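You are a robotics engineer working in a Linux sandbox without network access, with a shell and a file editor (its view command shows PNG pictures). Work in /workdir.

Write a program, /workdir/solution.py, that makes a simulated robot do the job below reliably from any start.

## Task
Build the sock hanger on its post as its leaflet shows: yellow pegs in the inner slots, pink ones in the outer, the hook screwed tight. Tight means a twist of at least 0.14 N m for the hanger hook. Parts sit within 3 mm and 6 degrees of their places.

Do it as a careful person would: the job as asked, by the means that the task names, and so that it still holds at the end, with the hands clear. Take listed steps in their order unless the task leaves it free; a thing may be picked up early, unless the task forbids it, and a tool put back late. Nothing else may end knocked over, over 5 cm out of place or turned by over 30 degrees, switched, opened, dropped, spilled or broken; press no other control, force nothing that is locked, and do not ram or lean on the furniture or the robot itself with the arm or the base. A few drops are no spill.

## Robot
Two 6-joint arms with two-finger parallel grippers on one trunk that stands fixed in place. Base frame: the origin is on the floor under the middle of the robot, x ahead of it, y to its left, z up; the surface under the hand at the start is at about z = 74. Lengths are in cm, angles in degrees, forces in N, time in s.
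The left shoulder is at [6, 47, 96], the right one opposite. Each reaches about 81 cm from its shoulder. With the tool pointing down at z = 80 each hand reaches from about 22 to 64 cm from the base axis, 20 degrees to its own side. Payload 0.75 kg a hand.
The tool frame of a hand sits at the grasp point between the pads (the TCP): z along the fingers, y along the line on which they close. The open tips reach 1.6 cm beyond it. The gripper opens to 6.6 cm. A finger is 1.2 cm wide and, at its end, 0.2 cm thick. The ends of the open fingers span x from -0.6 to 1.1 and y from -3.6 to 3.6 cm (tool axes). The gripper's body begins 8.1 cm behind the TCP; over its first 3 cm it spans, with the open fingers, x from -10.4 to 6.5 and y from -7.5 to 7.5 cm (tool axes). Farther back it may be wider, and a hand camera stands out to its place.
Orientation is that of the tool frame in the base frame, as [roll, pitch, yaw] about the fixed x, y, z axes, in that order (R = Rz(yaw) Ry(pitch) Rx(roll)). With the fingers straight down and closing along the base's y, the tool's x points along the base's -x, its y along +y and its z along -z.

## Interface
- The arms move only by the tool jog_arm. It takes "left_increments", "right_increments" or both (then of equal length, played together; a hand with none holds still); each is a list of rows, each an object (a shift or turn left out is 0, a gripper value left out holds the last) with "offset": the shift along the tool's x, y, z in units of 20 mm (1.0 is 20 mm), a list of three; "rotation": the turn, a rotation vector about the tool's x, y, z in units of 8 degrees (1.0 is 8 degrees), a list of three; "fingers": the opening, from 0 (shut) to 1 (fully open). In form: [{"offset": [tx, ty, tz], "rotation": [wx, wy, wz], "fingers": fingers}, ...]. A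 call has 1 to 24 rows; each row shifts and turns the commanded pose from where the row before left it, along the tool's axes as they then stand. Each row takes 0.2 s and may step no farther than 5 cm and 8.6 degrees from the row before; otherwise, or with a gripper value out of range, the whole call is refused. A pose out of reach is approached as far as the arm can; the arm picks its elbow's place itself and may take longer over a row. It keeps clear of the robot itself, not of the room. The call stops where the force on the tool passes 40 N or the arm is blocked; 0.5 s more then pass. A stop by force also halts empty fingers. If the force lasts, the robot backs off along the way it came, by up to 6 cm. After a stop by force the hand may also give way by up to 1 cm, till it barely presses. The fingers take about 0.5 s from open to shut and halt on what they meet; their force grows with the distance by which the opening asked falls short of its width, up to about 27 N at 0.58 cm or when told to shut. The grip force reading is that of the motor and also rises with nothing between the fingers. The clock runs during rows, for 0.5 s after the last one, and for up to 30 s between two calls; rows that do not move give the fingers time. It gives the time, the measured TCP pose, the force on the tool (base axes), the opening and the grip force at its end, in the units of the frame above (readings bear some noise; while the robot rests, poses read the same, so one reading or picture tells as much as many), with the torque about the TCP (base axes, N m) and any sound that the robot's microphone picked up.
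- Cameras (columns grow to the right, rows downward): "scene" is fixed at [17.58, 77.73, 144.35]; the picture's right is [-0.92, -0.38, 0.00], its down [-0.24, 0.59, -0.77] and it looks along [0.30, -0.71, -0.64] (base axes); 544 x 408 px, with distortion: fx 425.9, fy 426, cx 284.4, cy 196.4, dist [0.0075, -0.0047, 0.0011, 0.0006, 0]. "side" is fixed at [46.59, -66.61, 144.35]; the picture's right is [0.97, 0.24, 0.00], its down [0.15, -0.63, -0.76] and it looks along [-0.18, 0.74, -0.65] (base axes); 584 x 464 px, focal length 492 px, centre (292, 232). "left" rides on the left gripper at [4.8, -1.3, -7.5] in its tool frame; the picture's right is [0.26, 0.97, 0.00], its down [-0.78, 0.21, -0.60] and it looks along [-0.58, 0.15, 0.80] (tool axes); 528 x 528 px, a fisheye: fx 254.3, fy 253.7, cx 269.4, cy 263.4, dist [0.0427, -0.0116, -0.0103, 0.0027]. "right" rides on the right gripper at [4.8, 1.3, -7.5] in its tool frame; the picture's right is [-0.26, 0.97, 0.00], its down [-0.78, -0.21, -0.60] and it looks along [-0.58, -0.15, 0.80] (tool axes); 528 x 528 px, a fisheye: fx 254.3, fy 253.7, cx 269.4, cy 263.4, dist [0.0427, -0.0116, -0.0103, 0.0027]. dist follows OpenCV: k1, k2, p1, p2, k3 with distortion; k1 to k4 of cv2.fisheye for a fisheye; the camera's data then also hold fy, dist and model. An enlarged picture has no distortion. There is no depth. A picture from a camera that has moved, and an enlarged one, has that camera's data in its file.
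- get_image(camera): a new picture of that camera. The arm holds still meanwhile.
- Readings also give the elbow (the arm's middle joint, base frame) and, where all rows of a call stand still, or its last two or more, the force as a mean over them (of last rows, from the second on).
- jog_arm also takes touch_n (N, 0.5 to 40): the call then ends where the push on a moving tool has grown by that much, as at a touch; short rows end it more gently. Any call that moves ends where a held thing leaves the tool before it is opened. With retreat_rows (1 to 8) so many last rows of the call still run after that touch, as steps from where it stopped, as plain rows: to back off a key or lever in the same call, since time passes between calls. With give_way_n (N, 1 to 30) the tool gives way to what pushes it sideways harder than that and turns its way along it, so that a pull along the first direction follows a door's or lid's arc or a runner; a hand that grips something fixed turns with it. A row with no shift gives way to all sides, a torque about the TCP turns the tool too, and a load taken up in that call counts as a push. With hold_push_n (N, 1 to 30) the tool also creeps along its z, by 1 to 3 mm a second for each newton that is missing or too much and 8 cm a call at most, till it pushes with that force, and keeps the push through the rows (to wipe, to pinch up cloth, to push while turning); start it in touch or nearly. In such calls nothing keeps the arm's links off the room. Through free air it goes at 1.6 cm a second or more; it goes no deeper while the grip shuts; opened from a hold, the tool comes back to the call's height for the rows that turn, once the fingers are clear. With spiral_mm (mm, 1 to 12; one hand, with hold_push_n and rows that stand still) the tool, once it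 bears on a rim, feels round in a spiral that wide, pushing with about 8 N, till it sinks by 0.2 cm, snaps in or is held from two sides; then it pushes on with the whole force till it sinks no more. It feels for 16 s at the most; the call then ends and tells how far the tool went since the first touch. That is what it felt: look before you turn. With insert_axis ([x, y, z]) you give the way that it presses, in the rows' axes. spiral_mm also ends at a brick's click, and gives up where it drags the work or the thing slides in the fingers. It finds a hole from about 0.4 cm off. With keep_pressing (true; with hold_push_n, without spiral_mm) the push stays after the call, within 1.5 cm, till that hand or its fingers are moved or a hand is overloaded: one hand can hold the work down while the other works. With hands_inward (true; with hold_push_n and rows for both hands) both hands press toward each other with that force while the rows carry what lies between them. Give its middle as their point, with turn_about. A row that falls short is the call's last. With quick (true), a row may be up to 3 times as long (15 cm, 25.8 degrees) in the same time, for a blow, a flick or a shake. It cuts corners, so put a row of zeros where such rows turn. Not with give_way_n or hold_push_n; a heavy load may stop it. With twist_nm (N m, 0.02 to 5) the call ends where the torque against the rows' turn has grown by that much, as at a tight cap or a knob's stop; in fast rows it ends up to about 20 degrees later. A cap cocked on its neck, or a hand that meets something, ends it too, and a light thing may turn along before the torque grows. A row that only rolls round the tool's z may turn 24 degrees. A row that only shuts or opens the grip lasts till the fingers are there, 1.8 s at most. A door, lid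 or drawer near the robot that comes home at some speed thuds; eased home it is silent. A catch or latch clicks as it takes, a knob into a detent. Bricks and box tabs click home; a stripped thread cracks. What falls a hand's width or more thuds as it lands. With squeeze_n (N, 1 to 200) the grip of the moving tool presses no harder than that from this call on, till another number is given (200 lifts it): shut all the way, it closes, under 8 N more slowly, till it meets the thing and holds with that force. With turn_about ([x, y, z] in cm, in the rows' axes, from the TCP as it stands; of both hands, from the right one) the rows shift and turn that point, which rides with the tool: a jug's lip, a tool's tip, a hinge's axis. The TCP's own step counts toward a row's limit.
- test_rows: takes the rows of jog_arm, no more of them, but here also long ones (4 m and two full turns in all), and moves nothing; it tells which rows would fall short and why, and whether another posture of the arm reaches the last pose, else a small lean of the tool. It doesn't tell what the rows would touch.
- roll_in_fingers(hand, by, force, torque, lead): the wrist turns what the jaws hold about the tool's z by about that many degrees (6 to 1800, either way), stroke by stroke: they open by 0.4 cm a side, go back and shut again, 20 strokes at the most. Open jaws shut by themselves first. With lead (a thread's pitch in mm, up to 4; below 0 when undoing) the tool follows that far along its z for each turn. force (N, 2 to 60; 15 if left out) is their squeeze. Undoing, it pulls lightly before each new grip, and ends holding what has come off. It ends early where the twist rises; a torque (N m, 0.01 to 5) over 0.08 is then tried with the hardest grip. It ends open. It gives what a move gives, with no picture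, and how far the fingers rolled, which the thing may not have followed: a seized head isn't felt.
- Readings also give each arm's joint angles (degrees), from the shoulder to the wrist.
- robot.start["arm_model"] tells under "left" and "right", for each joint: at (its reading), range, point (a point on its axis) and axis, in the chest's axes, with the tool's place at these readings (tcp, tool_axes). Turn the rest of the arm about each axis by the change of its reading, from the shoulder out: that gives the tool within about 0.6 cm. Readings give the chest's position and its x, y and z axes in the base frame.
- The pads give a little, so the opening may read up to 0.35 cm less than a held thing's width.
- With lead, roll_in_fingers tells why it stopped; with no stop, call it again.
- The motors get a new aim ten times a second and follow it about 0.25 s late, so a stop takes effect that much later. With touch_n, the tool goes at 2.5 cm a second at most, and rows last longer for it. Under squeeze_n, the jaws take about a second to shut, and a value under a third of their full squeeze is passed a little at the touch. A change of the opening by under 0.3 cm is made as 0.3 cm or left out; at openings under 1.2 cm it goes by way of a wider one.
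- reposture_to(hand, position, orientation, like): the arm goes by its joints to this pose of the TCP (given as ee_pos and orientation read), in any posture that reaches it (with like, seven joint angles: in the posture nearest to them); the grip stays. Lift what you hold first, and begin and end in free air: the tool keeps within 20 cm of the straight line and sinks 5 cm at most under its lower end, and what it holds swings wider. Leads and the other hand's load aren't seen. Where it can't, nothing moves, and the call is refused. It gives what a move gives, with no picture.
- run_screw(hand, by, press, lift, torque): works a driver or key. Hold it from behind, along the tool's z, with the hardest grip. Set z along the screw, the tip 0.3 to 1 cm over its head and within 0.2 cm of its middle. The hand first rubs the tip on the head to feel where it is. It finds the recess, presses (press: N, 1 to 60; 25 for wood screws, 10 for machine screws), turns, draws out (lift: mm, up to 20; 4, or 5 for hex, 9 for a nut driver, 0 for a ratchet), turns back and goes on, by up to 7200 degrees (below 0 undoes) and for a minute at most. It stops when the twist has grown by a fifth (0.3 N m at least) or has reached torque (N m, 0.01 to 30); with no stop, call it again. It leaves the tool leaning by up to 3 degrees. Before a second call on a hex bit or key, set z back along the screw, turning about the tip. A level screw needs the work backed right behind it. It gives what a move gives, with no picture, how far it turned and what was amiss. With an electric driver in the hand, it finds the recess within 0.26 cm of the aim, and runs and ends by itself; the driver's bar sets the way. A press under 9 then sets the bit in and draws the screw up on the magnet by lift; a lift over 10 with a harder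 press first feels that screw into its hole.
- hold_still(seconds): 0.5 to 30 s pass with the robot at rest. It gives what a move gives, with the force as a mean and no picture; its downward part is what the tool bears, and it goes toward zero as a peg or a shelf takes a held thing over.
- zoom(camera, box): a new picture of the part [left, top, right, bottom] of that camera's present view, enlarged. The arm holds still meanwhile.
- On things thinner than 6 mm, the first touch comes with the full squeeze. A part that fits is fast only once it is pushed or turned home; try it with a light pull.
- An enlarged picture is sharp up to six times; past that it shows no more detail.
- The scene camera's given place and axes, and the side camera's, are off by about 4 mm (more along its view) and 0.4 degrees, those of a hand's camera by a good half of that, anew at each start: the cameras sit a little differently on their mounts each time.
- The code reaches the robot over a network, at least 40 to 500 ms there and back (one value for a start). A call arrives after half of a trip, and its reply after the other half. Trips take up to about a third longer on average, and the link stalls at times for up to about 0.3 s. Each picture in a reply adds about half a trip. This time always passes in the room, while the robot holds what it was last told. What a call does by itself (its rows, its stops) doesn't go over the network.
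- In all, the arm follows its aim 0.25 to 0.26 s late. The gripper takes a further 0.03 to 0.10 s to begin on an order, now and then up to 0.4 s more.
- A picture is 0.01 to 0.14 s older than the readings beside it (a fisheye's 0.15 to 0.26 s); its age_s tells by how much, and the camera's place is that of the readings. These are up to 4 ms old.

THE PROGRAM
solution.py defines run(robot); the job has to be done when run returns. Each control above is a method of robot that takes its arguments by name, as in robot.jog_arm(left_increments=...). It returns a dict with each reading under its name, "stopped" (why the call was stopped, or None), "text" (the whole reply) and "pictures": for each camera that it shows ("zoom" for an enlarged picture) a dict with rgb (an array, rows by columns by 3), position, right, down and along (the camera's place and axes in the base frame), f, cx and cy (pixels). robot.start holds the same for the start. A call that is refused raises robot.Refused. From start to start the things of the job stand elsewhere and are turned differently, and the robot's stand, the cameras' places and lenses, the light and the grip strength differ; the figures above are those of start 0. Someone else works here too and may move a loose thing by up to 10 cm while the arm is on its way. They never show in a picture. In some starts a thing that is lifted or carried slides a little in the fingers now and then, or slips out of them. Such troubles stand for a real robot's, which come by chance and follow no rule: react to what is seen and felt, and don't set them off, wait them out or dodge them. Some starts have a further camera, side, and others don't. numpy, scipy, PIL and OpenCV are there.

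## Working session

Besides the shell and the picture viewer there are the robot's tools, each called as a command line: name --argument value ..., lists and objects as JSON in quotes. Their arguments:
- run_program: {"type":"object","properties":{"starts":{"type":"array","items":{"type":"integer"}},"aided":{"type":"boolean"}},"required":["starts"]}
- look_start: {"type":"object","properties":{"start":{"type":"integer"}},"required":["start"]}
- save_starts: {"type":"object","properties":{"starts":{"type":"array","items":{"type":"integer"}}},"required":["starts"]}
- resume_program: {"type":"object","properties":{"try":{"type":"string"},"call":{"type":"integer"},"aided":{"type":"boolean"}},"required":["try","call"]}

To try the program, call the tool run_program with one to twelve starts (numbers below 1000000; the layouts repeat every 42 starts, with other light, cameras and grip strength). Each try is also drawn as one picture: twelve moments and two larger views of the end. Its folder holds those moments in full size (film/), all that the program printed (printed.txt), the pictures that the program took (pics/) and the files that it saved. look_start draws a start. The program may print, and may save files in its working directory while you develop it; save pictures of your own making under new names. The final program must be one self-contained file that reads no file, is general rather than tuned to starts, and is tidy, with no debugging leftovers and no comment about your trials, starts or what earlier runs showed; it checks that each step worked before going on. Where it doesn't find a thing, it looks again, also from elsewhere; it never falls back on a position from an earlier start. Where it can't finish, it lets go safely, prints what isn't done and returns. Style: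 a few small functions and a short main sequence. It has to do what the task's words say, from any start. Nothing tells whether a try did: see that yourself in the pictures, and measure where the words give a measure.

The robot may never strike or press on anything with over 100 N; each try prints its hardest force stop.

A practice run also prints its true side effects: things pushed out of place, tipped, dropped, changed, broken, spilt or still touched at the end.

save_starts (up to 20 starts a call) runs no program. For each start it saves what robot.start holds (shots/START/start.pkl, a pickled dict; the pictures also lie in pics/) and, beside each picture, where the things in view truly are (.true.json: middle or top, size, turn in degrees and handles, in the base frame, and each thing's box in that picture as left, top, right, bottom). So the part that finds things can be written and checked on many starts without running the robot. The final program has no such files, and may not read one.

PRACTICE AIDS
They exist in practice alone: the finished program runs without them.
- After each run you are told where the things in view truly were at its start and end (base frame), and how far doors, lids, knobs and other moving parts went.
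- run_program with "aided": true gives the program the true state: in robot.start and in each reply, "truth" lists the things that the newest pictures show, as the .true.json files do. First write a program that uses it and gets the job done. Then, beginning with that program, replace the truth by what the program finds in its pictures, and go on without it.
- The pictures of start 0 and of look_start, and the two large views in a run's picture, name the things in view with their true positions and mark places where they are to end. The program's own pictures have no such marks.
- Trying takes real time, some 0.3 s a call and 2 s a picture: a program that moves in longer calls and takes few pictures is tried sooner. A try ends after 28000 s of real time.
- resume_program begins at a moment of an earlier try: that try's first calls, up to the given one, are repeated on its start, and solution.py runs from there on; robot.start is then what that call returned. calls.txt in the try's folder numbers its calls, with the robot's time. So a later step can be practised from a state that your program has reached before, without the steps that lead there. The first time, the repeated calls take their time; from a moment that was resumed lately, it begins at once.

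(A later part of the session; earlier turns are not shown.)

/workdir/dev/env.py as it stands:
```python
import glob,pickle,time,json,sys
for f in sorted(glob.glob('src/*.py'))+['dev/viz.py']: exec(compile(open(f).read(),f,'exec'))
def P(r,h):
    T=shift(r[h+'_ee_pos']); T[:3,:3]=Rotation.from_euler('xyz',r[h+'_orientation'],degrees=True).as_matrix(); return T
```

run_program --starts '[105,42,22,35,38,13,14,15,16,18]' --aided true

```text
start 105: the program ran to its end; ended at 2060 s after 1090 calls; force stops 0; side effects: hanger arm3 on the floor; picture: runs/038_start105/film.png
truly, at the start (base frame, cm): hanger arm middle [65.2, 28.1, 76.4], turned -82.0 degrees; hanger arm middle [58.4, 10.9, 75.5], turned 11.0 degrees; hanger arm middle [41.2, 7.3, 75.5], turned -163.0 degrees; hanger arm middle [30.1, 29.3, 75.5], turned 98.0 degrees; yellow peg middle [57.7, -25.0, 79.0], turned -90.0 degrees; yellow peg middle [57.7, -35.0, 79.0], turned -90.0 degrees; yellow peg middle [49.7, -40.0, 79.0], turned -90.0 degrees; yellow peg middle [49.7, -30.0, 79.0], turned -90.0 degrees; pink peg middle [57.7, -30.0, 79.0], turned -90.0 degrees; pink peg middle [57.7, -40.0, 79.0], turned -90.0 degrees; pink peg middle [49.7, -25.0, 79.0], turned -90.0 degrees; pink peg middle [49.7, -35.0, 79.0], turned -90.0 degrees; hanger hook middle [36.9, -31.0, 77.5], turned -152.0 degrees; hanger hub middle [50.2, -4.0, 83.4], turned -45.0 degrees; sock hanger board middle [50.7, -4.0, 77.8], turned -90.0 degrees
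truly, at the end (base frame, cm): hanger arm middle [56.1, 1.9, 83.4], turned 45.0 degrees; hanger arm middle [56.1, -9.6, 83.8], turned -45.0 degrees; hanger arm middle [44.5, 1.9, 83.8], turned 135.0 degrees; hanger arm middle [13.9, 55.6, 1.1], turned 176.0 degrees; yellow peg middle [57.7, -25.0, 79.0], turned -90.0 degrees; yellow peg middle [57.7, -35.0, 79.0], turned -90.0 degrees; yellow peg middle [49.7, -40.0, 79.0], turned -90.0 degrees; yellow peg middle [49.7, -30.0, 79.0], turned -90.0 degrees; pink peg middle [57.7, -30.0, 79.0], turned -90.0 degrees; pink peg middle [57.7, -40.0, 79.0], turned -90.0 degrees; pink peg middle [49.7, -25.0, 79.0], turned -90.0 degrees; pink peg middle [49.7, -35.0, 79.0], turned -90.0 degrees; hanger hook middle [39.6, -31.8, 80.0], turned 162.0 degrees
Stopped because no arm can be brought to its place. Not done: arm, hook, yellow peg, yellow peg, yellow peg, yellow peg, pink peg, pink peg, pink peg, pink peg
3000 cpu 412 real 2354

start 42: the program ran to its end; ended at 1212 s after 812 calls; force stops 0; side effects: none; picture: runs/038_start42/film.png
truly, at the start (base frame, cm): hanger arm middle [53.8, 14.0, 75.5], turned -101.0 degrees; hanger arm middle [42.1, 14.5, 75.5], turned 168.0 degrees; hanger arm middle [47.4, 27.7, 75.8], turned 146.0 degrees; hanger arm middle [29.2, 35.3, 76.8], turned -90.0 degrees; yellow peg middle [47.7, -15.0, 79.0], turned -90.0 degrees; yellow peg middle [47.7, -25.0, 79.0], turned -90.0 degrees; yellow peg middle [39.7, -30.0, 79.0], turned -90.0 degrees; yellow peg middle [39.7, -20.0, 79.0], turned -90.0 degrees; pink peg middle [47.7, -20.0, 79.0], turned -90.0 degrees; pink peg middle [47.7, -30.0, 79.0], turned -90.0 degrees; pink peg middle [39.7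, -15.0, 79.0], turned -90.0 degrees; pink peg middle [39.7, -25.0, 79.0], turned -90.0 degrees; hanger hook middle [30.7, -19.0, 80.0], turned -90.0 degrees; hanger hub middle [40.2, 6.0, 83.4], turned -45.0 degrees; sock hanger board middle [40.7, 6.0, 77.8], turned -90.0 degrees; sock hanger leaflet middle [69.1, 11.8, 87.3], turned -93.0 degrees
truly, at the end (base frame, cm): hanger arm middle [46.0, 0.2, 84.0], turned -45.0 degrees; hanger arm middle [46.0, 11.8, 84.0], turned 45.0 degrees; hanger arm middle [34.4, 0.2, 84.0], turned -135.0 degrees; hanger arm middle [34.4, 11.7, 84.0], turned 135.0 degrees; yellow peg middle [45.7, 11.5, 83.2], turned -135.0 degrees; yellow peg middle [45.8, 0.3, 83.2], turned -45.0 degrees; yellow peg middle [34.7, 11.4, 83.2], turned -44.0 degrees; yellow peg middle [34.7, 0.5, 83.2], turned 45.0 degrees; pink peg middle [30.9, 15.4, 83.2], turned -45.0 degrees; pink peg middle [30.8, -3.4, 83.2], turned 44.0 degrees; pink peg middle [49.6, 15.3, 83.2], turned 45.0 degrees; pink peg middle [49.6, -3.4, 83.2], turned -45.0 degrees; hanger hook middle [40.2, 6.0, 90.6], turned 140.0 degrees; hanger hub middle [40.2, 6.0, 83.4], turned -45.0 degrees
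4144 cpu 256 real 2135

start 22: the program ran to its end; ended at 1797 s after 1038 calls; force stops 0; side effects: none; picture: runs/038_start22/film.png
truly, at the start (base frame, cm): hanger arm middle [62.7, 49.8, 75.1], turned 120.0 degrees; hanger arm middle [59.4, 25.9, 75.5], turned -88.0 degrees; hanger arm middle [35.0, 26.3, 76.0], turned -120.0 degrees; hanger arm middle [69.3, 36.9, 75.1], turned -21.0 degrees; yellow peg middle [57.7, -10.0, 79.0], turned -90.0 degrees; yellow peg middle [57.7, -20.0, 79.0], turned -90.0 degrees; yellow peg middle [49.7, -25.0, 79.0], turned -90.0 degrees; yellow peg middle [49.7, -15.0, 79.0], turned -90.0 degrees; pink peg middle [57.7, -15.0, 79.0], turned -90.0 degrees; pink peg middle [57.7, -25.0, 79.0], turned -90.0 degrees; pink peg middle [49.7, -10.0, 79.0], turned -90.0 degrees; pink peg middle [49.7, -20.0, 79.0], turned -90.0 degrees; hanger hook middle [35.3, -12.3, 76.1], turned -45.0 degrees; hanger hub middle [50.2, 11.0, 83.4], turned -45.0 degrees; sock hanger board middle [50.7, 11.0, 77.8], turned -90.0 degrees
truly, at the end (base frame, cm): hanger arm middle [42.7, 1.2, 84.0], turned -135.0 degrees; hanger arm middle [54.3, 1.1, 84.0], turned -46.0 degrees; hanger arm middle [54.4, 12.6, 84.0], turned 45.0 degrees; hanger arm middle [42.7, 12.6, 84.0], turned 136.0 degrees; yellow peg middle [54.1, 12.4, 83.2], turned 45.0 degrees; yellow peg middle [54.0, 1.4, 83.2], turned -46.0 degrees; yellow peg middle [43.0, 12.3, 83.2], turned -45.0 degrees; yellow peg middle [43.0, 1.5, 83.2], turned -135.0 degrees; pink peg middle [40.4, 18.9, 78.4], turned -47.0 degrees; pink peg middle [39.2, -2.4, 83.2], turned -135.0 degrees; pink peg middle [57.8, -2.6, 83.2], turned -46.0 degrees; pink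 peg middle [39.2, 16.1, 83.2], turned -44.0 degrees; hanger hook middle [48.5, 6.9, 90.6], turned 79.0 degrees
Stopped because the pink peg isn't where it was. Not done: pink peg, pink peg
4142 cpu 309 real 2802

start 35: the program ran to its end; ended at 1582 s after 875 calls; force stops 0; side effects: none; picture: runs/038_start35/film.png
truly, at the start (base frame, cm): hanger arm middle [57.1, 38.9, 76.8], turned -148.0 degrees; hanger arm middle [54.8, 17.1, 75.5], turned -12.0 degrees; hanger arm middle [45.2, 40.6, 76.0], turned -72.0 degrees; hanger arm middle [25.3, 42.7, 75.5], turned -99.0 degrees; yellow peg middle [52.7, -15.0, 79.0], turned -90.0 degrees; yellow peg middle [52.7, -25.0, 79.0], turned -90.0 degrees; yellow peg middle [44.7, -30.0, 79.0], turned -90.0 degrees; yellow peg middle [44.7, -20.0, 79.0], turned -90.0 degrees; pink peg middle [52.7, -20.0, 79.0], turned -90.0 degrees; pink peg middle [52.7, -30.0, 79.0], turned -90.0 degrees; pink peg middle [44.7, -15.0, 79.0], turned -90.0 degrees; pink peg middle [44.7, -25.0, 79.0], turned -90.0 degrees; hanger hook middle [31.5, -16.0, 77.5], turned 148.0 degrees; hanger hub middle [45.2, 6.0, 83.4], turned -45.0 degrees; sock hanger board middle [45.7, 6.0, 77.8], turned -90.0 degrees
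truly, at the end (base frame, cm): hanger arm middle [39.5, 11.9, 84.0], turned 134.0 degrees; hanger arm middle [51.1, 11.6, 84.0], turned 44.0 degrees; hanger arm middle [50.8, 0.1, 84.0], turned -46.0 degrees; hanger arm middle [39.3, 0.3, 84.0], turned -136.0 degrees; yellow peg middle [50.8, 11.4, 83.2], turned 44.0 degrees; yellow peg middle [50.6, 0.4, 83.2], turned -45.0 degrees; yellow peg middle [39.8, 11.5, 83.2], turned -45.0 degrees; yellow peg middle [39.6, 0.6, 83.2], turned -136.0 degrees; pink peg middle [35.9, 15.5, 83.2], turned -46.0 degrees; pink peg middle [35.5, -3.2, 83.2], turned -136.0 degrees; pink peg middle [54.7, 15.1, 83.2], turned -136.0 degrees; pink peg middle [54.3, -3.6, 83.2], turned -46.0 degrees; hanger hook middle [45.2, 6.0, 90.6], turned 158.0 degrees; hanger hub middle [45.2, 6.0, 83.4], turned -47.0 degrees
4144 cpu 255 real 2494

start 38: the program ran to its end; ended at 398 s after 213 calls; force stops 0; side effects: hanger arm1 is still touched; picture: runs/038_start38/film.png
truly, at the start (base frame, cm): hanger arm middle [58.1, 32.2, 76.4], turned -11.0 degrees; hanger arm middle [51.9, -9.1, 75.5], turned -85.0 degrees; hanger arm middle [40.8, 8.2, 75.5], turned -56.0 degrees; hanger arm middle [31.8, 32.9, 76.3], turned -51.0 degrees; yellow peg middle [52.7, -25.0, 79.0], turned -90.0 degrees; yellow peg middle [52.7, -35.0, 79.0], turned -90.0 degrees; yellow peg middle [44.7, -40.0, 79.0], turned -90.0 degrees; yellow peg middle [44.7, -30.0, 79.0], turned -90.0 degrees; pink peg middle [52.7, -30.0, 79.0], turned -90.0 degrees; pink peg middle [52.7, -40.0, 79.0], turned -90.0 degrees; pink peg middle [44.7, -25.0, 79.0], turned -90.0 degrees; pink peg middle [44.7, -35.0, 79.0], turned -90.0 degrees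; hanger hook middle [35.3, -30.2, 77.5], turned 43.0 degrees; hanger hub middle [45.2, -4.0, 83.4], turned -45.0 degrees; sock hanger board middle [45.7, -4.0, 77.8], turned -90.0 degrees
truly, at the end (base frame, cm): hanger arm middle [58.1, 32.2, 76.4], turned -11.0 degrees; hanger arm middle [56.6, -15.1, 80.5], turned -67.0 degrees; hanger arm middle [51.1, -9.9, 83.4], turned -45.0 degrees; hanger arm middle [31.8, 32.9, 76.3], turned -51.0 degrees; yellow peg middle [52.7, -25.0, 79.0], turned -90.0 degrees; yellow peg middle [52.7, -35.0, 79.0], turned -90.0 degrees; yellow peg middle [44.7, -40.0, 79.0], turned -90.0 degrees; yellow peg middle [44.7, -30.0, 79.0], turned -90.0 degrees; pink peg middle [52.7, -30.0, 79.0], turned -90.0 degrees; pink peg middle [52.7, -40.0, 79.0], turned -90.0 degrees; pink peg middle [44.7, -25.0, 79.0], turned -90.0 degrees; pink peg middle [44.7, -35.0, 79.0], turned -90.0 degrees; hanger hook middle [35.0, -31.4, 80.0], turned -74.0 degrees; sock hanger leaflet middle [75.4, -10.9, 87.3], turned -93.0 degrees; sock hanger board middle [45.7, -4.0, 77.8], turned -90.0 degrees; hanger hub middle [45.3, -4.1, 83.4], turned -45.0 degrees
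Stopped because the right hand finds no free way. Not done: arm, arm, arm, hook, yellow peg, yellow peg, yellow peg, yellow peg, pink peg, pink peg, pink peg, pink peg
1000 cpu 142 real 695

start 13: the program ran to its end; ended at 1749 s after 1073 calls; force stops 0; side effects: none; picture: runs/038_start13/film.png
truly, at the start (base frame, cm): hanger arm middle [49.4, 4.4, 75.5], turned 16.0 degrees; hanger arm middle [29.8, 2.7, 76.0], turned -138.0 degrees; hanger arm middle [41.2, 20.3, 76.8], turned -90.0 degrees; hanger arm middle [55.5, 29.5, 75.0], turned -60.0 degrees; yellow peg middle [52.7, -30.0, 79.0], turned -90.0 degrees; yellow peg middle [52.7, -40.0, 79.0], turned -90.0 degrees; yellow peg middle [44.7, -45.0, 79.0], turned -90.0 degrees; yellow peg middle [44.7, -35.0, 79.0], turned -90.0 degrees; pink peg middle [52.7, -35.0, 79.0], turned -90.0 degrees; pink peg middle [52.7, -45.0, 79.0], turned -90.0 degrees; pink peg middle [44.7, -30.0, 79.0], turned -90.0 degrees; pink peg middle [44.7, -40.0, 79.0], turned -90.0 degrees; hanger hook middle [30.9, -33.2, 77.5], turned -177.0 degrees; hanger hub middle [45.2, -9.0, 83.4], turned -45.0 degrees; sock hanger board middle [45.7, -9.0, 77.8], turned -90.0 degrees
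truly, at the end (base frame, cm): hanger arm middle [47.1, -18.7, 84.0], turned -45.0 degrees; hanger arm middle [47.4, -7.5, 84.0], turned 41.0 degrees; hanger arm middle [35.6, -7.2, 84.0], turned 135.0 degrees; hanger arm middle [35.6, -18.7, 84.0], turned -135.0 degrees; yellow peg middle [47.1, -7.8, 83.2], turned 41.0 degrees; yellow peg middle [35.9, -18.4, 83.2], turned 45.0 degrees; yellow peg middle [35.9, -7.4, 83.2], turned -45.0 degrees; yellow peg middle [46.9, -18.4, 83.2], turned -45.0 degrees; pink peg middle [54.6, 0.1, 78.4], turned 44.0 degrees; pink peg middle [32.0, -3.5, 83.2], turned -45.0 degrees; pink peg middle [50.7, -22.2, 83.2], turned -45.0 degrees; pink peg middle [32.1, -22.2, 83.2], turned 45.0 degrees; hanger hook middle [41.4, -12.9, 90.6], turned 179.0 degrees; hanger hub middle [41.4, -12.9, 83.4], turned -45.0 degrees; sock hanger board middle [41.9, -12.9, 77.8], turned -90.0 degrees
Stopped because the pink peg isn't where it was. Not done: pink peg
4143 cpu 276 real 2745

start 14: the program ran to its end; ended at 1971 s after 1236 calls; force stops 1, the hardest at 48 N; side effects: none; picture: runs/038_start14/film.png
truly, at the start (base frame, cm): hanger arm middle [56.4, 20.4, 75.5], turned -71.0 degrees; hanger arm middle [52.0, 39.8, 75.5], turned -1.0 degrees; hanger arm middle [59.8, 52.2, 75.1], turned 83.0 degrees; hanger arm middle [37.9, 32.9, 76.0], turned 35.0 degrees; yellow peg middle [57.7, -10.0, 79.0], turned -90.0 degrees; yellow peg middle [57.7, -20.0, 79.0], turned -90.0 degrees; yellow peg middle [49.7, -25.0, 79.0], turned -90.0 degrees; yellow peg middle [49.7, -15.0, 79.0], turned -90.0 degrees; pink peg middle [57.7, -15.0, 79.0], turned -90.0 degrees; pink peg middle [57.7, -25.0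, 79.0], turned -90.0 degrees; pink peg middle [49.7, -10.0, 79.0], turned -90.0 degrees; pink peg middle [49.7, -20.0, 79.0], turned -90.0 degrees; hanger hook middle [43.3, -17.5, 77.5], turned -21.0 degrees; hanger hub middle [50.2, 11.0, 83.4], turned -45.0 degrees; sock hanger board middle [50.7, 11.0, 77.8], turned -90.0 degrees
truly, at the end (base frame, cm): hanger arm middle [53.9, -1.5, 84.0], turned -43.0 degrees; hanger arm middle [53.4, 10.1, 84.0], turned 48.0 degrees; hanger arm middle [42.4, -2.0, 84.0], turned -132.0 degrees; hanger arm middle [41.7, 9.4, 84.0], turned 141.0 degrees; yellow peg middle [53.1, 9.9, 83.2], turned 48.0 degrees; yellow peg middle [53.7, -1.3, 83.2], turned -45.0 degrees; yellow peg middle [42.1, 9.1, 83.2], turned -39.0 degrees; yellow peg middle [42.6, -1.7, 83.2], turned -132.0 degrees; pink peg middle [37.8, 12.6, 83.2], turned -38.0 degrees; pink peg middle [39.2, -5.7, 83.2], turned -132.0 degrees; pink peg middle [40.0, 19.6, 78.4], turned 133.0 degrees; pink peg middle [57.6, -4.8, 83.2], turned -43.0 degrees; hanger hook middle [47.9, 4.1, 90.6], turned -117.0 degrees
Stopped because no pink peg can be brought to its place. Not done: pink peg, pink peg
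4142 cpu 324 real 2989

start 15: the program ran to its end; ended at 2044 s after 1066 calls; force stops 0; side effects: none; picture: runs/038_start15/film.png
truly, at the start (base frame, cm): hanger arm middle [36.7, 15.9, 75.5], turned -178.0 degrees; hanger arm middle [44.8, 7.4, 75.5], turned -10.0 degrees; hanger arm middle [52.7, 18.6, 76.0], turned 86.0 degrees; hanger arm middle [32.0, -5.7, 75.5], turned -118.0 degrees; yellow peg middle [47.7, -25.0, 79.0], turned -90.0 degrees; yellow peg middle [47.7, -35.0, 79.0], turned -90.0 degrees; yellow peg middle [39.7, -40.0, 79.0], turned -90.0 degrees; yellow peg middle [39.7, -30.0, 79.0], turned -90.0 degrees; pink peg middle [47.7, -30.0, 79.0], turned -90.0 degrees; pink peg middle [47.7, -40.0, 79.0], turned -90.0 degrees; pink peg middle [39.7, -25.0, 79.0], turned -90.0 degrees; pink peg middle [39.7, -35.0, 79.0], turned -90.0 degrees; hanger hook middle [32.8, -26.8, 77.5], turned 37.0 degrees; hanger hub middle [40.2, -4.0, 83.4], turned -45.0 degrees; sock hanger board middle [40.7, -4.0, 77.8], turned -90.0 degrees
truly, at the end (base frame, cm): hanger arm middle [34.2, 1.5, 84.0], turned 135.0 degrees; hanger arm middle [45.6, 1.4, 84.0], turned 45.0 degrees; hanger arm middle [34.1, -10.1, 84.0], turned -135.0 degrees; hanger arm middle [45.6, -10.2, 84.0], turned -46.0 degrees; yellow peg middle [45.3, 1.1, 83.2], turned -135.0 degrees; yellow peg middle [34.4, -9.9, 83.2], turned -135.0 degrees; yellow peg middle [45.4, -10.0, 83.2], turned -46.0 degrees; yellow peg middle [34.4, 1.1, 83.2], turned -45.0 degrees; pink peg middle [30.6, 5.1, 83.2], turned -45.0 degrees; pink peg middle [30.6, -13.6, 83.2], turned 45.0 degrees; pink peg middle [49.2, -13.8, 83.2], turned -46.0 degrees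; pink peg middle [49.2, 5.1, 83.2], turned -135.0 degrees; hanger hook middle [39.9, -4.3, 90.6], turned -22.0 degrees; hanger hub middle [39.9, -4.3, 83.4], turned -45.0 degrees
4144 cpu 289 real 3088

start 16: the program ran to its end; ended at 1563 s after 847 calls; force stops 0; side effects: none; picture: runs/038_start16/film.png
truly, at the start (base frame, cm): hanger arm middle [49.5, 32.2, 76.8], turned -42.0 degrees; hanger arm middle [35.1, 29.2, 76.8], turned -87.0 degrees; hanger arm middle [34.3, 8.5, 75.5], turned -109.0 degrees; hanger arm middle [46.6, 14.0, 75.5], turned -122.0 degrees; yellow peg middle [52.7, -20.0, 79.0], turned -90.0 degrees; yellow peg middle [52.7, -30.0, 79.0], turned -90.0 degrees; yellow peg middle [44.7, -35.0, 79.0], turned -90.0 degrees; yellow peg middle [44.7, -25.0, 79.0], turned -90.0 degrees; pink peg middle [52.7, -25.0, 79.0], turned -90.0 degrees; pink peg middle [52.7, -35.0, 79.0], turned -90.0 degrees; pink peg middle [44.7, -20.0, 79.0], turned -90.0 degrees; pink peg middle [44.7, -30.0, 79.0], turned -90.0 degrees; hanger hook middle [31.9, -18.8, 76.0], turned 102.0 degrees; hanger hub middle [45.2, 1.0, 83.4], turned -45.0 degrees; sock hanger board middle [45.7, 1.0, 77.8], turned -90.0 degrees
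truly, at the end (base frame, cm): hanger arm middle [39.5, -4.9, 84.0], turned -134.0 degrees; hanger arm middle [50.9, 6.8, 84.0], turned 46.0 degrees; hanger arm middle [39.4, 6.7, 84.0], turned 136.0 degrees; hanger arm middle [51.0, -4.8, 84.0], turned -45.0 degrees; yellow peg middle [50.6, 6.6, 83.2], turned 45.0 degrees; yellow peg middle [50.7, -4.6, 83.2], turned -44.0 degrees; yellow peg middle [39.7, -4.5, 83.2], turned 45.0 degrees; yellow peg middle [39.7, 6.5, 83.2], turned -44.0 degrees; pink peg middle [35.7, 10.1, 83.2], turned -44.0 degrees; pink peg middle [35.9, -8.5, 83.2], turned 45.0 degrees; pink peg middle [54.5, 10.4, 83.2], turned 46.0 degrees; pink peg middle [54.6, -8.4, 83.2], turned -45.0 degrees; hanger hook middle [45.2, 1.0, 90.6], turned 176.0 degrees
4144 cpu 250 real 2490

start 18: the program ran to its end; ended at 1500 s after 882 calls; force stops 0; side effects: none; picture: runs/038_start18/film.png
truly, at the start (base frame, cm): hanger arm middle [54.3, 21.8, 75.5], turned 31.0 degrees; hanger arm middle [50.7, 37.2, 76.0], turned 99.0 degrees; hanger arm middle [39.0, 25.0, 75.5], turned -85.0 degrees; hanger arm middle [35.2, 34.6, 76.4], turned -6.0 degrees; yellow peg middle [52.7, -15.0, 79.0], turned -90.0 degrees; yellow peg middle [52.7, -25.0, 79.0], turned -90.0 degrees; yellow peg middle [44.7, -30.0, 79.0], turned -90.0 degrees; yellow peg middle [44.7, -20.0, 79.0], turned -90.0 degrees; pink peg middle [52.7, -20.0, 79.0], turned -90.0 degrees; pink peg middle [52.7, -30.0, 79.0], turned -90.0 degrees; pink peg middle [44.7, -15.0, 79.0], turned -90.0 degrees; pink peg middle [44.7, -25.0, 79.0], turned -90.0 degrees; hanger hook middle [30.6, -12.1, 76.0], turned 111.0 degrees; hanger hub middle [45.2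, 6.0, 83.4], turned -45.0 degrees; sock hanger board middle [45.7, 6.0, 77.8], turned -90.0 degrees
truly, at the end (base frame, cm): hanger arm middle [51.1, 11.7, 84.0], turned 44.0 degrees; hanger arm middle [39.3, 11.7, 84.0], turned 136.0 degrees; hanger arm middle [51.1, 0.3, 84.0], turned -44.0 degrees; hanger arm middle [39.5, 0.1, 84.0], turned -134.0 degrees; yellow peg middle [39.8, 0.3, 83.2], turned -134.0 degrees; yellow peg middle [50.8, 0.5, 83.2], turned -44.0 degrees; yellow peg middle [39.6, 11.5, 83.2], turned -45.0 degrees; yellow peg middle [50.8, 11.4, 83.2], turned 44.0 degrees; pink peg middle [54.7, 15.1, 83.2], turned 42.0 degrees; pink peg middle [36.0, -3.5, 83.2], turned 46.0 degrees; pink peg middle [35.8, 15.1, 83.2], turned -44.0 degrees; pink peg middle [54.7, -3.2, 83.2], turned -42.0 degrees; hanger hook middle [45.2, 6.0, 90.6], turned -15.0 degrees; hanger hub middle [45.2, 6.0, 83.4], turned -44.0 degrees
4144 cpu 253 real 2449
```

```bash
cd /workdir && cat dev/st.py | head -60 && python dev/st.py 'runs/038_start22*' | cut -c1-220
```

```text
# compact story of runs
import re,sys,glob
for r in sys.argv[1:]:
  for f in sorted(glob.glob(r+'/log.txt'),key=lambda f:int(re.search(r'start(\d+)',f)[1])):
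    out=[]; last=None
    for l in open(f):
        m=re.match(r'\s*([\d.]+) STEP (\w+) (.*)',l)
        if not m:
            if re.match(r'\w*(Error|Refused)',l): out.append('!!'+l.strip()[:80])
            continue
        t,k,rest=m.groups(); t=int(float(t))
        if 'TROUBLE' in rest:
            msg='[%d %s:%s]'%(t,k,rest[8:].replace('the ','')[:34])
            if rest==last and k=='choose': continue
            out.append(msg); last=rest
        elif k=='choose': cur=rest.split()[0].replace("PEGS['",'')[0].upper(); last=None
        elif k=='pick_up': out.append(' '+cur)
        elif k=='hand_over': out.append('>')
        elif k=='enter': out.append('+' if 'True' in rest else '-')
        elif k=='inspect': v=rest.split()[0]; out.append('(None)' if v=='None' else '(%.1f)'%float(v) if abs(float(v))>0.35 else '')
        elif k=='stroke': out.append('T' if 'True' in rest else 's')
        elif k=='put_down': out.append('v')
        elif k=='FLIPPED': out.append('F')
        elif k=='missing': out.append(rest.strip('[]'))
    print(f.split('/')[1],''.join(out),'t=%d'%t)
038_start22  Hv A+ A>+ A>>+ A+ H+(0.4)ssssssT Y+ Y+ Y+ Y>+ P+ P+ P++[1397 push:right hand was stopped: stopped in][1397 insert:right hand was stopped: stopped in][1424 pick_up:pink peg isn't where it was] P+(None)[1518 i
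```

```bash
cd /workdir && cat dev/hooks.py dev/x18.py dev/seg.sh dev/show.py
```

```text
import pickle,time,traceback
np.set_printoptions(precision=2,suppress=True,linewidth=250)
LOG=open('log.txt','w'); DUMP=[]; TRUTH=[None]; NOW=[0.0]
def say(*a): print('%6.1f'%NOW[0],*a,file=LOG,flush=True)
def pp(T): return '%s %s'%(T[:3,3],rotvec(T).round(1))
_jog=Hand.jog
def jog(self,rows,**o):
    r=_jog(self,rows,**o); NOW[0]=self.reply['t']; T=self.pose_at(self.target)
    say(self.name[0],len(rows),o or '','q',self.joints.round(),'p',self.pose[:3,3],'err',self.pose[:3,3]-T[:3,3],'lag',self.aim-self.reading,'F',self.reply[self.name+'_ft_force'],self.reply[self.name+'_moment'],'w',self.opening,r or '')
    if o or r: say('   TEXT',[l for l in self.reply['text'].split('\n') if not any(k in l for k in('_ee_pos','_orientation','_ft_force','_moment','_grip_','_joint angles','_elbow','chest ')) and not l.startswith('t:')])
    return r
Hand.jog=jog
class Tap:
    def __init__(s,robot): s.__dict__.update(r=robot,n=0,pics=0,start=robot.start,Refused=robot.Refused); TRUTH[0]=robot.start.get('truth')
    def __getattr__(s,k):
        f=getattr(s.r,k)
        def g(**a):
            r=f(**a); s.n+=1
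            if r.get('pictures'): s.pics+=1; TRUTH[0]=r.get('truth'); s.last=list(r['pictures'].values())[0]
            return r
        return g
_look=Hand.look
def look(self,points=None):
    v=_look(self,points); v.id=len(DUMP); v.hand=self.name
    DUMP.append(dict(hand=self.name,pic={k:x for k,x in self.robot.last.items() if k!='rgb'},jpg=cv2.imencode('.png',v.rgb)[1],pose=v.pose,mount=self.mount,opening=self.opening,truth=TRUTH[0],call=self.robot.n,t=NOW[0],fits=[]))
    say('LOOK',v.id,self.name,'call',self.robot.n); return v
Hand.look=look
def dump(): pickle.dump(DUMP,open('views.pkl','wb'))
def truth(name): return [t for t in TRUTH[0] or [] if name in t['name']]
def sname(s): return {HUB:'HUB',**{v:'HEAD' for v in HEADS.values()},ARM:'ARM',HOOK:'HOOK',PEGS['yellow']:"PEGS['yellow']",PEGS['pink']:"PEGS['pink']"}.get(s)
LASTFIT=[]
_fit=fit
def fit(view,shape,pose,*a,**k):
    f=_fit(view,shape,pose,*a,**k); LASTFIT.append(f); return f
_locate=locate
def locate(scene,hand,view,part,*a,**k):
    LASTFIT.clear(); r=_locate(scene,hand,view,part,*a,**k); f=max(LASTFIT,key=lambda f:f.match)
    DUMP[view.id]['fits'].append((sname(part.shape),f.pose,f.match,f.share,inv(view.pose)@part.pose)); T=view.pose@f.pose; m=part.shape.middle
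    say('  locate',sname(part.shape),'n',len(LASTFIT),'m %.2f s %.2f'%(f.match,f.share),'mid',apply(T,m),'moved',apply(T,m)-apply(part.pose,m),rotvec(T@inv(part.pose)).round(1),'' if r is not None else 'REJECTED'); return r
SHAPES={'HUB':HUB,'ARM':ARM,'HOOK':HOOK,"PEGS['yellow']":PEGS['yellow'],"PEGS['pink']":PEGS['pink']}
import io
class _P(pickle.Pickler):
    def persistent_id(s,o):
        if isinstance(o,Shape): return 'S'+sname(o)
        if isinstance(o,Tap): return 'robot'
        if isinstance(o,View): return 'view'
        if isinstance(o,Scene): return None
def _state(o): return o.__dict__
def checkpoint(scene,tag='',**extra):
    r=scene.hands[0].robot; allp=[scene.hub]+scene.parts
    def enc(v):
        if isinstance(v,Part): return ('#part',allp.index(v))
        if isinstance(v,Shape): return ('#shape',sname(v))
        if isinstance(v,Hand): return ('#hand',scene.hands.index(v))
        if isinstance(v,Grasp): return ('#grasp',dict(v.__dict__))
        if isinstance(v,(list,tuple)): return ('#seq',type(v)==list,[enc(x) for x in v])
        if isinstance(v,dict): return ('#dict',[(enc(k),enc(x)) for k,x in v.items()])
        return v
    E=lambda o,skip=():{k:enc(v) for k,v in o.__dict__.items() if k not in skip}
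    st=dict(parts=[E(p) for p in allp],hands=[E(h,('robot','lens','reply')) for h in scene.hands],lens=[{k:x for k,x in h.lens.__dict__.items() if k not in('rgb','image','masks','screens')} for h in scene.hands],scene=E(scene,('hands','hub','parts')),extra={k:enc(v) for k,v in extra.items()},n=r.n)
    pickle.dump(st,open('state_%d.pkl'%r.n,'wb')); say('CHECKPOINT',r.n,tag)
def restore(robot,st):
    scene=Scene.__new__(Scene); robot.n=st['n']; allp=[Part.__new__(Part) for _ in st['parts']]; scene.hands=[Hand.__new__(Hand) for _ in range(2)]
    def dec(v):
        if isinstance(v,tuple) and v and isinstance(v[0],str):
            if v[0]=='#part': return allp[v[1]]
            if v[0]=='#shape': return SHAPES[v[1]]
            if v[0]=='#hand': return scene.hands[v[1]]
            if v[0]=='#grasp': g=Grasp.__new__(Grasp); g.__dict__.update(v[1]); return g
            if v[0]=='#seq': return (list if v[1] else tuple)(dec(x) for x in v[2])
            if v[0]=='#dict': return {dec(k):dec(x) for k,x in v[1]}
        return v
    for o,d in zip(allp+scene.hands+[scene],st['parts']+st['hands']+[st['scene']]): o.__dict__.update({k:dec(v) for k,v in d.items()})
    scene.hub,scene.parts=allp[0],allp[1:]; scene.hub.seated,scene.hub.play=True,1.5
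    for h in scene.hands: h.__dict__.setdefault('grasp',None); h.sense=-np.sign(h.shoulder[1])
    scene.__dict__.setdefault('hints',[])
    for h,l in zip(scene.hands,st['lens']):
        h.robot=robot; h.lens=View.__new__(View); h.lens.__dict__.update(l,rgb=np.zeros((528,528,3),np.uint8)); h.update(robot.start)
    return scene,{k:dec(v) for k,v in st['extra'].items()}
STATE=None; LASTPART=[None]
_flook=Fitting.look
def flook(self):
    r=_flook(self); rel=inv(self.goal)@self.hand.held.pose
    say('FIT past',r[0],'h %.2f'%r[1],'rot',rotvec(rel).round(1),'F',self.hand.reply[self.hand.name+'_ft_force'],'goal',self.goal[:3,3]-r[2]*Z,rotvec(inv(self.target.pose@self.seat)@self.goal).round(1)); return r
Fitting.look=flook
def traced(name,show=lambda r:r,owner=None):
    g=getattr(owner,name) if owner else globals()[name]
    def f(*a,**k):
        t0=time.process_time()
        try: r=g(*a,**k)
        except Trouble as t: say('STEP',name,'TROUBLE',t); raise
        say('STEP',name,show(r),'cpu %.1f'%(time.process_time()-t0)); return r
    setattr(owner,name,f) if owner else globals().__setitem__(name,f)
def gname(h,g):
    p=apply(g.pose,TIP); return '%s tip%s z%s x%s w%.1f'%(h.name[0],p.round(1),g.pose[:3,2].round(1),g.pose[:3,0].round(1),g.width)
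def showplan(r):
    part,chain,f=r; LASTPART[0]=part; return '%s %s | %s | cost %.1f seat %s entry %s'%(sname(part.shape),apply(part.pose,part.shape.middle).round(1),' > '.join(gname(*h) for h in chain),f.cost,apply(f.goal,part.shape.middle).round(1),f.toward)
traced('choose',showplan)
for n in ('pick_up','hand_over','insert','recover','stroke','screw','survey','put_down'): traced(n)
for n in ('enter','push','inspect','straighten'): traced(n,owner=Fitting)
_see=Fitting.see_target
def see_target(self):
    r=_see(self)
    if self.target.shape is ARM:
        c=apply(self.target.pose,ARM.middle); t=min(truth('hanger arm'),key=lambda t:norm(c-t['centre']),default=None); h=truth('hub')
        say('YAW',r,'%.1f'%rotvec(inv(self.target.pose@self.seat)@self.goal)[2],'true',t and (t['yaw']+90)%90-45,'hub',h and h[0]['yaw']+45)
    return r
Fitting.see_target=see_target
_identify=identify
def identify(scene,view,shape,spot):
    LASTFIT.clear(); t0=time.process_time(); r=_identify(scene,view,shape,spot); d=DUMP[-1]; fs=sorted(LASTFIT,key=lambda f:-f.match)
    f=fs[0] if r is None else min(fs,key=lambda f:sum(gap(d['pose']@f.pose,r)))
    d['fits'].append((sname(shape),f.pose,f.match,f.share,None)); d['spot']=spot; d['board']=scene.board; d['known']=[(sname(p.shape),p.pose) for p in scene.parts]; d['ok']=r is not None
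    T=d['pose']@f.pose; c=apply(T,shape.middle); ts=truth({ARM:'hanger arm',HOOK:'hook'}.get(shape,shape.colour+' peg')); t=min(ts,key=lambda t:norm(c-t['centre']),default=None)
    say('IDENT',len(DUMP)-1,sname(shape),'m %.2f s %.2f'%(f.match,f.share),c,'tilt %.0f'%angle(T[:3,2],Z),'OK' if r is not None else 'NONE','true',t and (c-t['centre'],t['tilt']),'cpu %.1f'%(time.process_time()-t0)); return r
def true_all():
    return {t['name']+str(t['centre']):t for d in DUMP for t in d['truth'] or []}

_ud=upside_down
def upside_down(view,pose):
    r=_ud(view,pose)
    if r: say('STEP FLIPPED view',getattr(view,'id',None))
    return r
def report(scene): return ''.join(str(len(seated(scene,s))) for s in NEEDED)
_run=run; SC=[None]
_install=install
def install(scene,shape):
    _install(scene,shape); part=LASTPART[0]
    if part: say('STEP truth',[(t['name'][:10],t['centre'],t['tilt']) for t in TRUTH[0] or [] if norm(t['centre']-apply(part.pose,shape.middle))<3.5])
    checkpoint(scene,NAMES[shape])
_gr=get_ready
def get_ready(scene): SC[0]=scene; _gr(scene)
_ready=find_parts
def find_parts(scene):
    _ready(scene); say('STEP missing',[sname(s) for s in missing(scene)]); checkpoint(scene,'survey')
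_stand=stand_hook
def stand_hook(scene): _stand(scene); checkpoint(scene,'stood')
def run(robot):
    robot=Tap(robot); t0=time.time()
    try:
        if STATE:
            scene,_=restore(robot,STATE); SC[0]=scene
            if not any(p.seated for p in scene.parts): persist(scene,stand_hook)
            for shape,count in NEEDED.items():
                for _ in range(count-len(seated(scene,shape))): persist(scene,install,shape)
            withdraw(scene)
        else: _run(robot)
    except Exception as e: say(traceback.format_exc()); print('EXC',repr(e)[:80],end=' ')
    finally: print(report(SC[0]),'cpu %.0f real %.0f'%(time.process_time(),time.time()-t0)); dump()
#!/bin/bash
# usage: seg.sh RUN t0 t1 [exclude] [width]
awk -v a=$2 -v b=$3 '$1+0>=a && $1+0<=b' $1/log.txt | grep -vE "${4:-XXXX}" | sed -e 's/ \+/ /g' -e 's/\[ /[/g' -e 's/ \]/]/g' -e 's/ lag \[[^]]*\]//' | cut -c1-${5:-170}
exec(open('dev/env.py').read())
def load(d):
    v=View({**d['pic'],'rgb':cv2.imdecode(d['jpg'],1)}); v.pose=d['pose']; return v
if __name__=='__main__':
    D=pickle.load(open(sys.argv[1]+'/views.pkl','rb')); ids=eval(sys.argv[2]) if len(sys.argv)>2 else range(len(D))
    ims=[]
    for i in ids:
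        v=load(D[i]); im=draw(v,[(eval(s),p) for s,p,*_ in D[i]['fits']]); label(im,'%d %s t%.0f '%(i,D[i]['hand'],D[i]['t'])+' '.join('%.2f/%.2f'%f[2:4] for f in D[i]['fits'])); ims.append(im)
    cols=int(sys.argv[3]) if len(sys.argv)>3 else 6
    sheet(ims,cols,size=min(528,1920//cols))
```

```bash
cd /workdir && python dev/st.py 'runs/038*'
```

```text
038_start13  H>>v A+ A>+ A+ A>>>+ H+(0.4)ssssssT Y+ Y+ Y+ Y>+ P+ P+ P-+ P-[1341 enter:right hand was stopped: it is out ][1341 insert:right hand was stopped: it is out ]>[1389 hand_over:pink peg isn't where it was][1410 hand_over:pink peg isn't where it was][1431 hand_over:pink peg isn't where it was]>>>[1548 enter:right hand can't go straight there][1548 insert:right hand can't go straight there]>>+(None)[1649 insert:pink peg didn't stay in its place][1679 choose:no pink peg can be brought to its ][1744 pick_up:pink peg isn't where it was] t=1744
038_start14  H>v A+ A+ A>>+ A+ H+sssssssT Y+ Y+(-0.4) Y+ Y>+ P+ P+ P+(None)[1334 insert:pink peg didn't stay in its place] P++[1433 push:right hand was stopped: stopped in][1433 insert:right hand was stopped: stopped in] P>+(None)[1539 insert:pink peg didn't stay in its place][1557 pick_up:left hand was stopped: stopped in ][1567 pick_up:pink peg isn't where it was][1703 choose:no pink peg can be brought to its ] t=1968
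038_start15  Hv A+ A>--+[495 insert:arm doesn't go in]>>---[656 insert:arm doesn't go in]+ A+ A>+ H+(0.4)ssssssT Y+ Y+ Y+ Y>>>+ P+ P+ P+[1733 pick_up:pink peg isn't where it was] P>>>>>>+ t=2035
038_start16  H>v A+ A+ A>+ A>>>+ H+(0.4)ssssssT Y+ Y+ Y+ Y>+ P+ P+ P+ P>+ t=1553
038_start18  H>v A+ A+F[414 pick_up:arm lies otherwise than was though] A>+ A>>-+ H+(0.4)ssssssT Y+ Y+ Y+ Y>+ P+ P++ P+ P>+ t=1491
038_start22  Hv A+ A>+ A>>+ A+ H+(0.4)ssssssT Y+ Y+ Y+ Y>+ P+ P+ P++[1397 push:right hand was stopped: stopped in][1397 insert:right hand was stopped: stopped in][1424 pick_up:pink peg isn't where it was] P+(None)[1518 insert:pink peg didn't stay in its place][1543 pick_up:pink peg isn't where it was][1667 choose:no pink peg can be brought to its ][1699 pick_up:pink peg isn't where it was][1750 pick_up:pink peg isn't where it was][1790 pick_up:pink peg isn't where it was] t=1790
038_start35  Hv A[292 insert:left hand was stopped: stopped in ]F[311 pick_up:arm lies otherwise than was though] A>+ A+ A>>+ A>+ H+ssssssT Y+ Y+ Y+ Y>+ P+ P+(0.4) P+ P>+ t=1573
038_start38  Hv A[256 hand_over:right hand was stopped: stopped in][276 pick_up:arm isn't where it was][306 pick_up:left hand was stopped: stopped in ] A+ A[378 hand_over:right hand finds no free way][378 recover:right hand finds no free way][378 recover:right hand finds no free way][378 recover:right hand finds no free way][378 recover:right hand finds no free way][378 recover:right hand finds no free way][378 recover:right hand finds no free way][378 recover:right hand finds no free way][378 put_down:right hand finds no free way] t=378
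038_start42  A+ A+ A>>+ A-+ H+(0.4)ssssssT Y+[716 pick_up:fingers missed yellow peg] Y+ Y+ Y>+ P+ P+ P+ P>>+ t=1208
038_start105  Hv A+ A+ A>+ A[758 hand_over:left hand was stopped: stopped in ][929 choose:no arm can be brought to its place] t=2054
```

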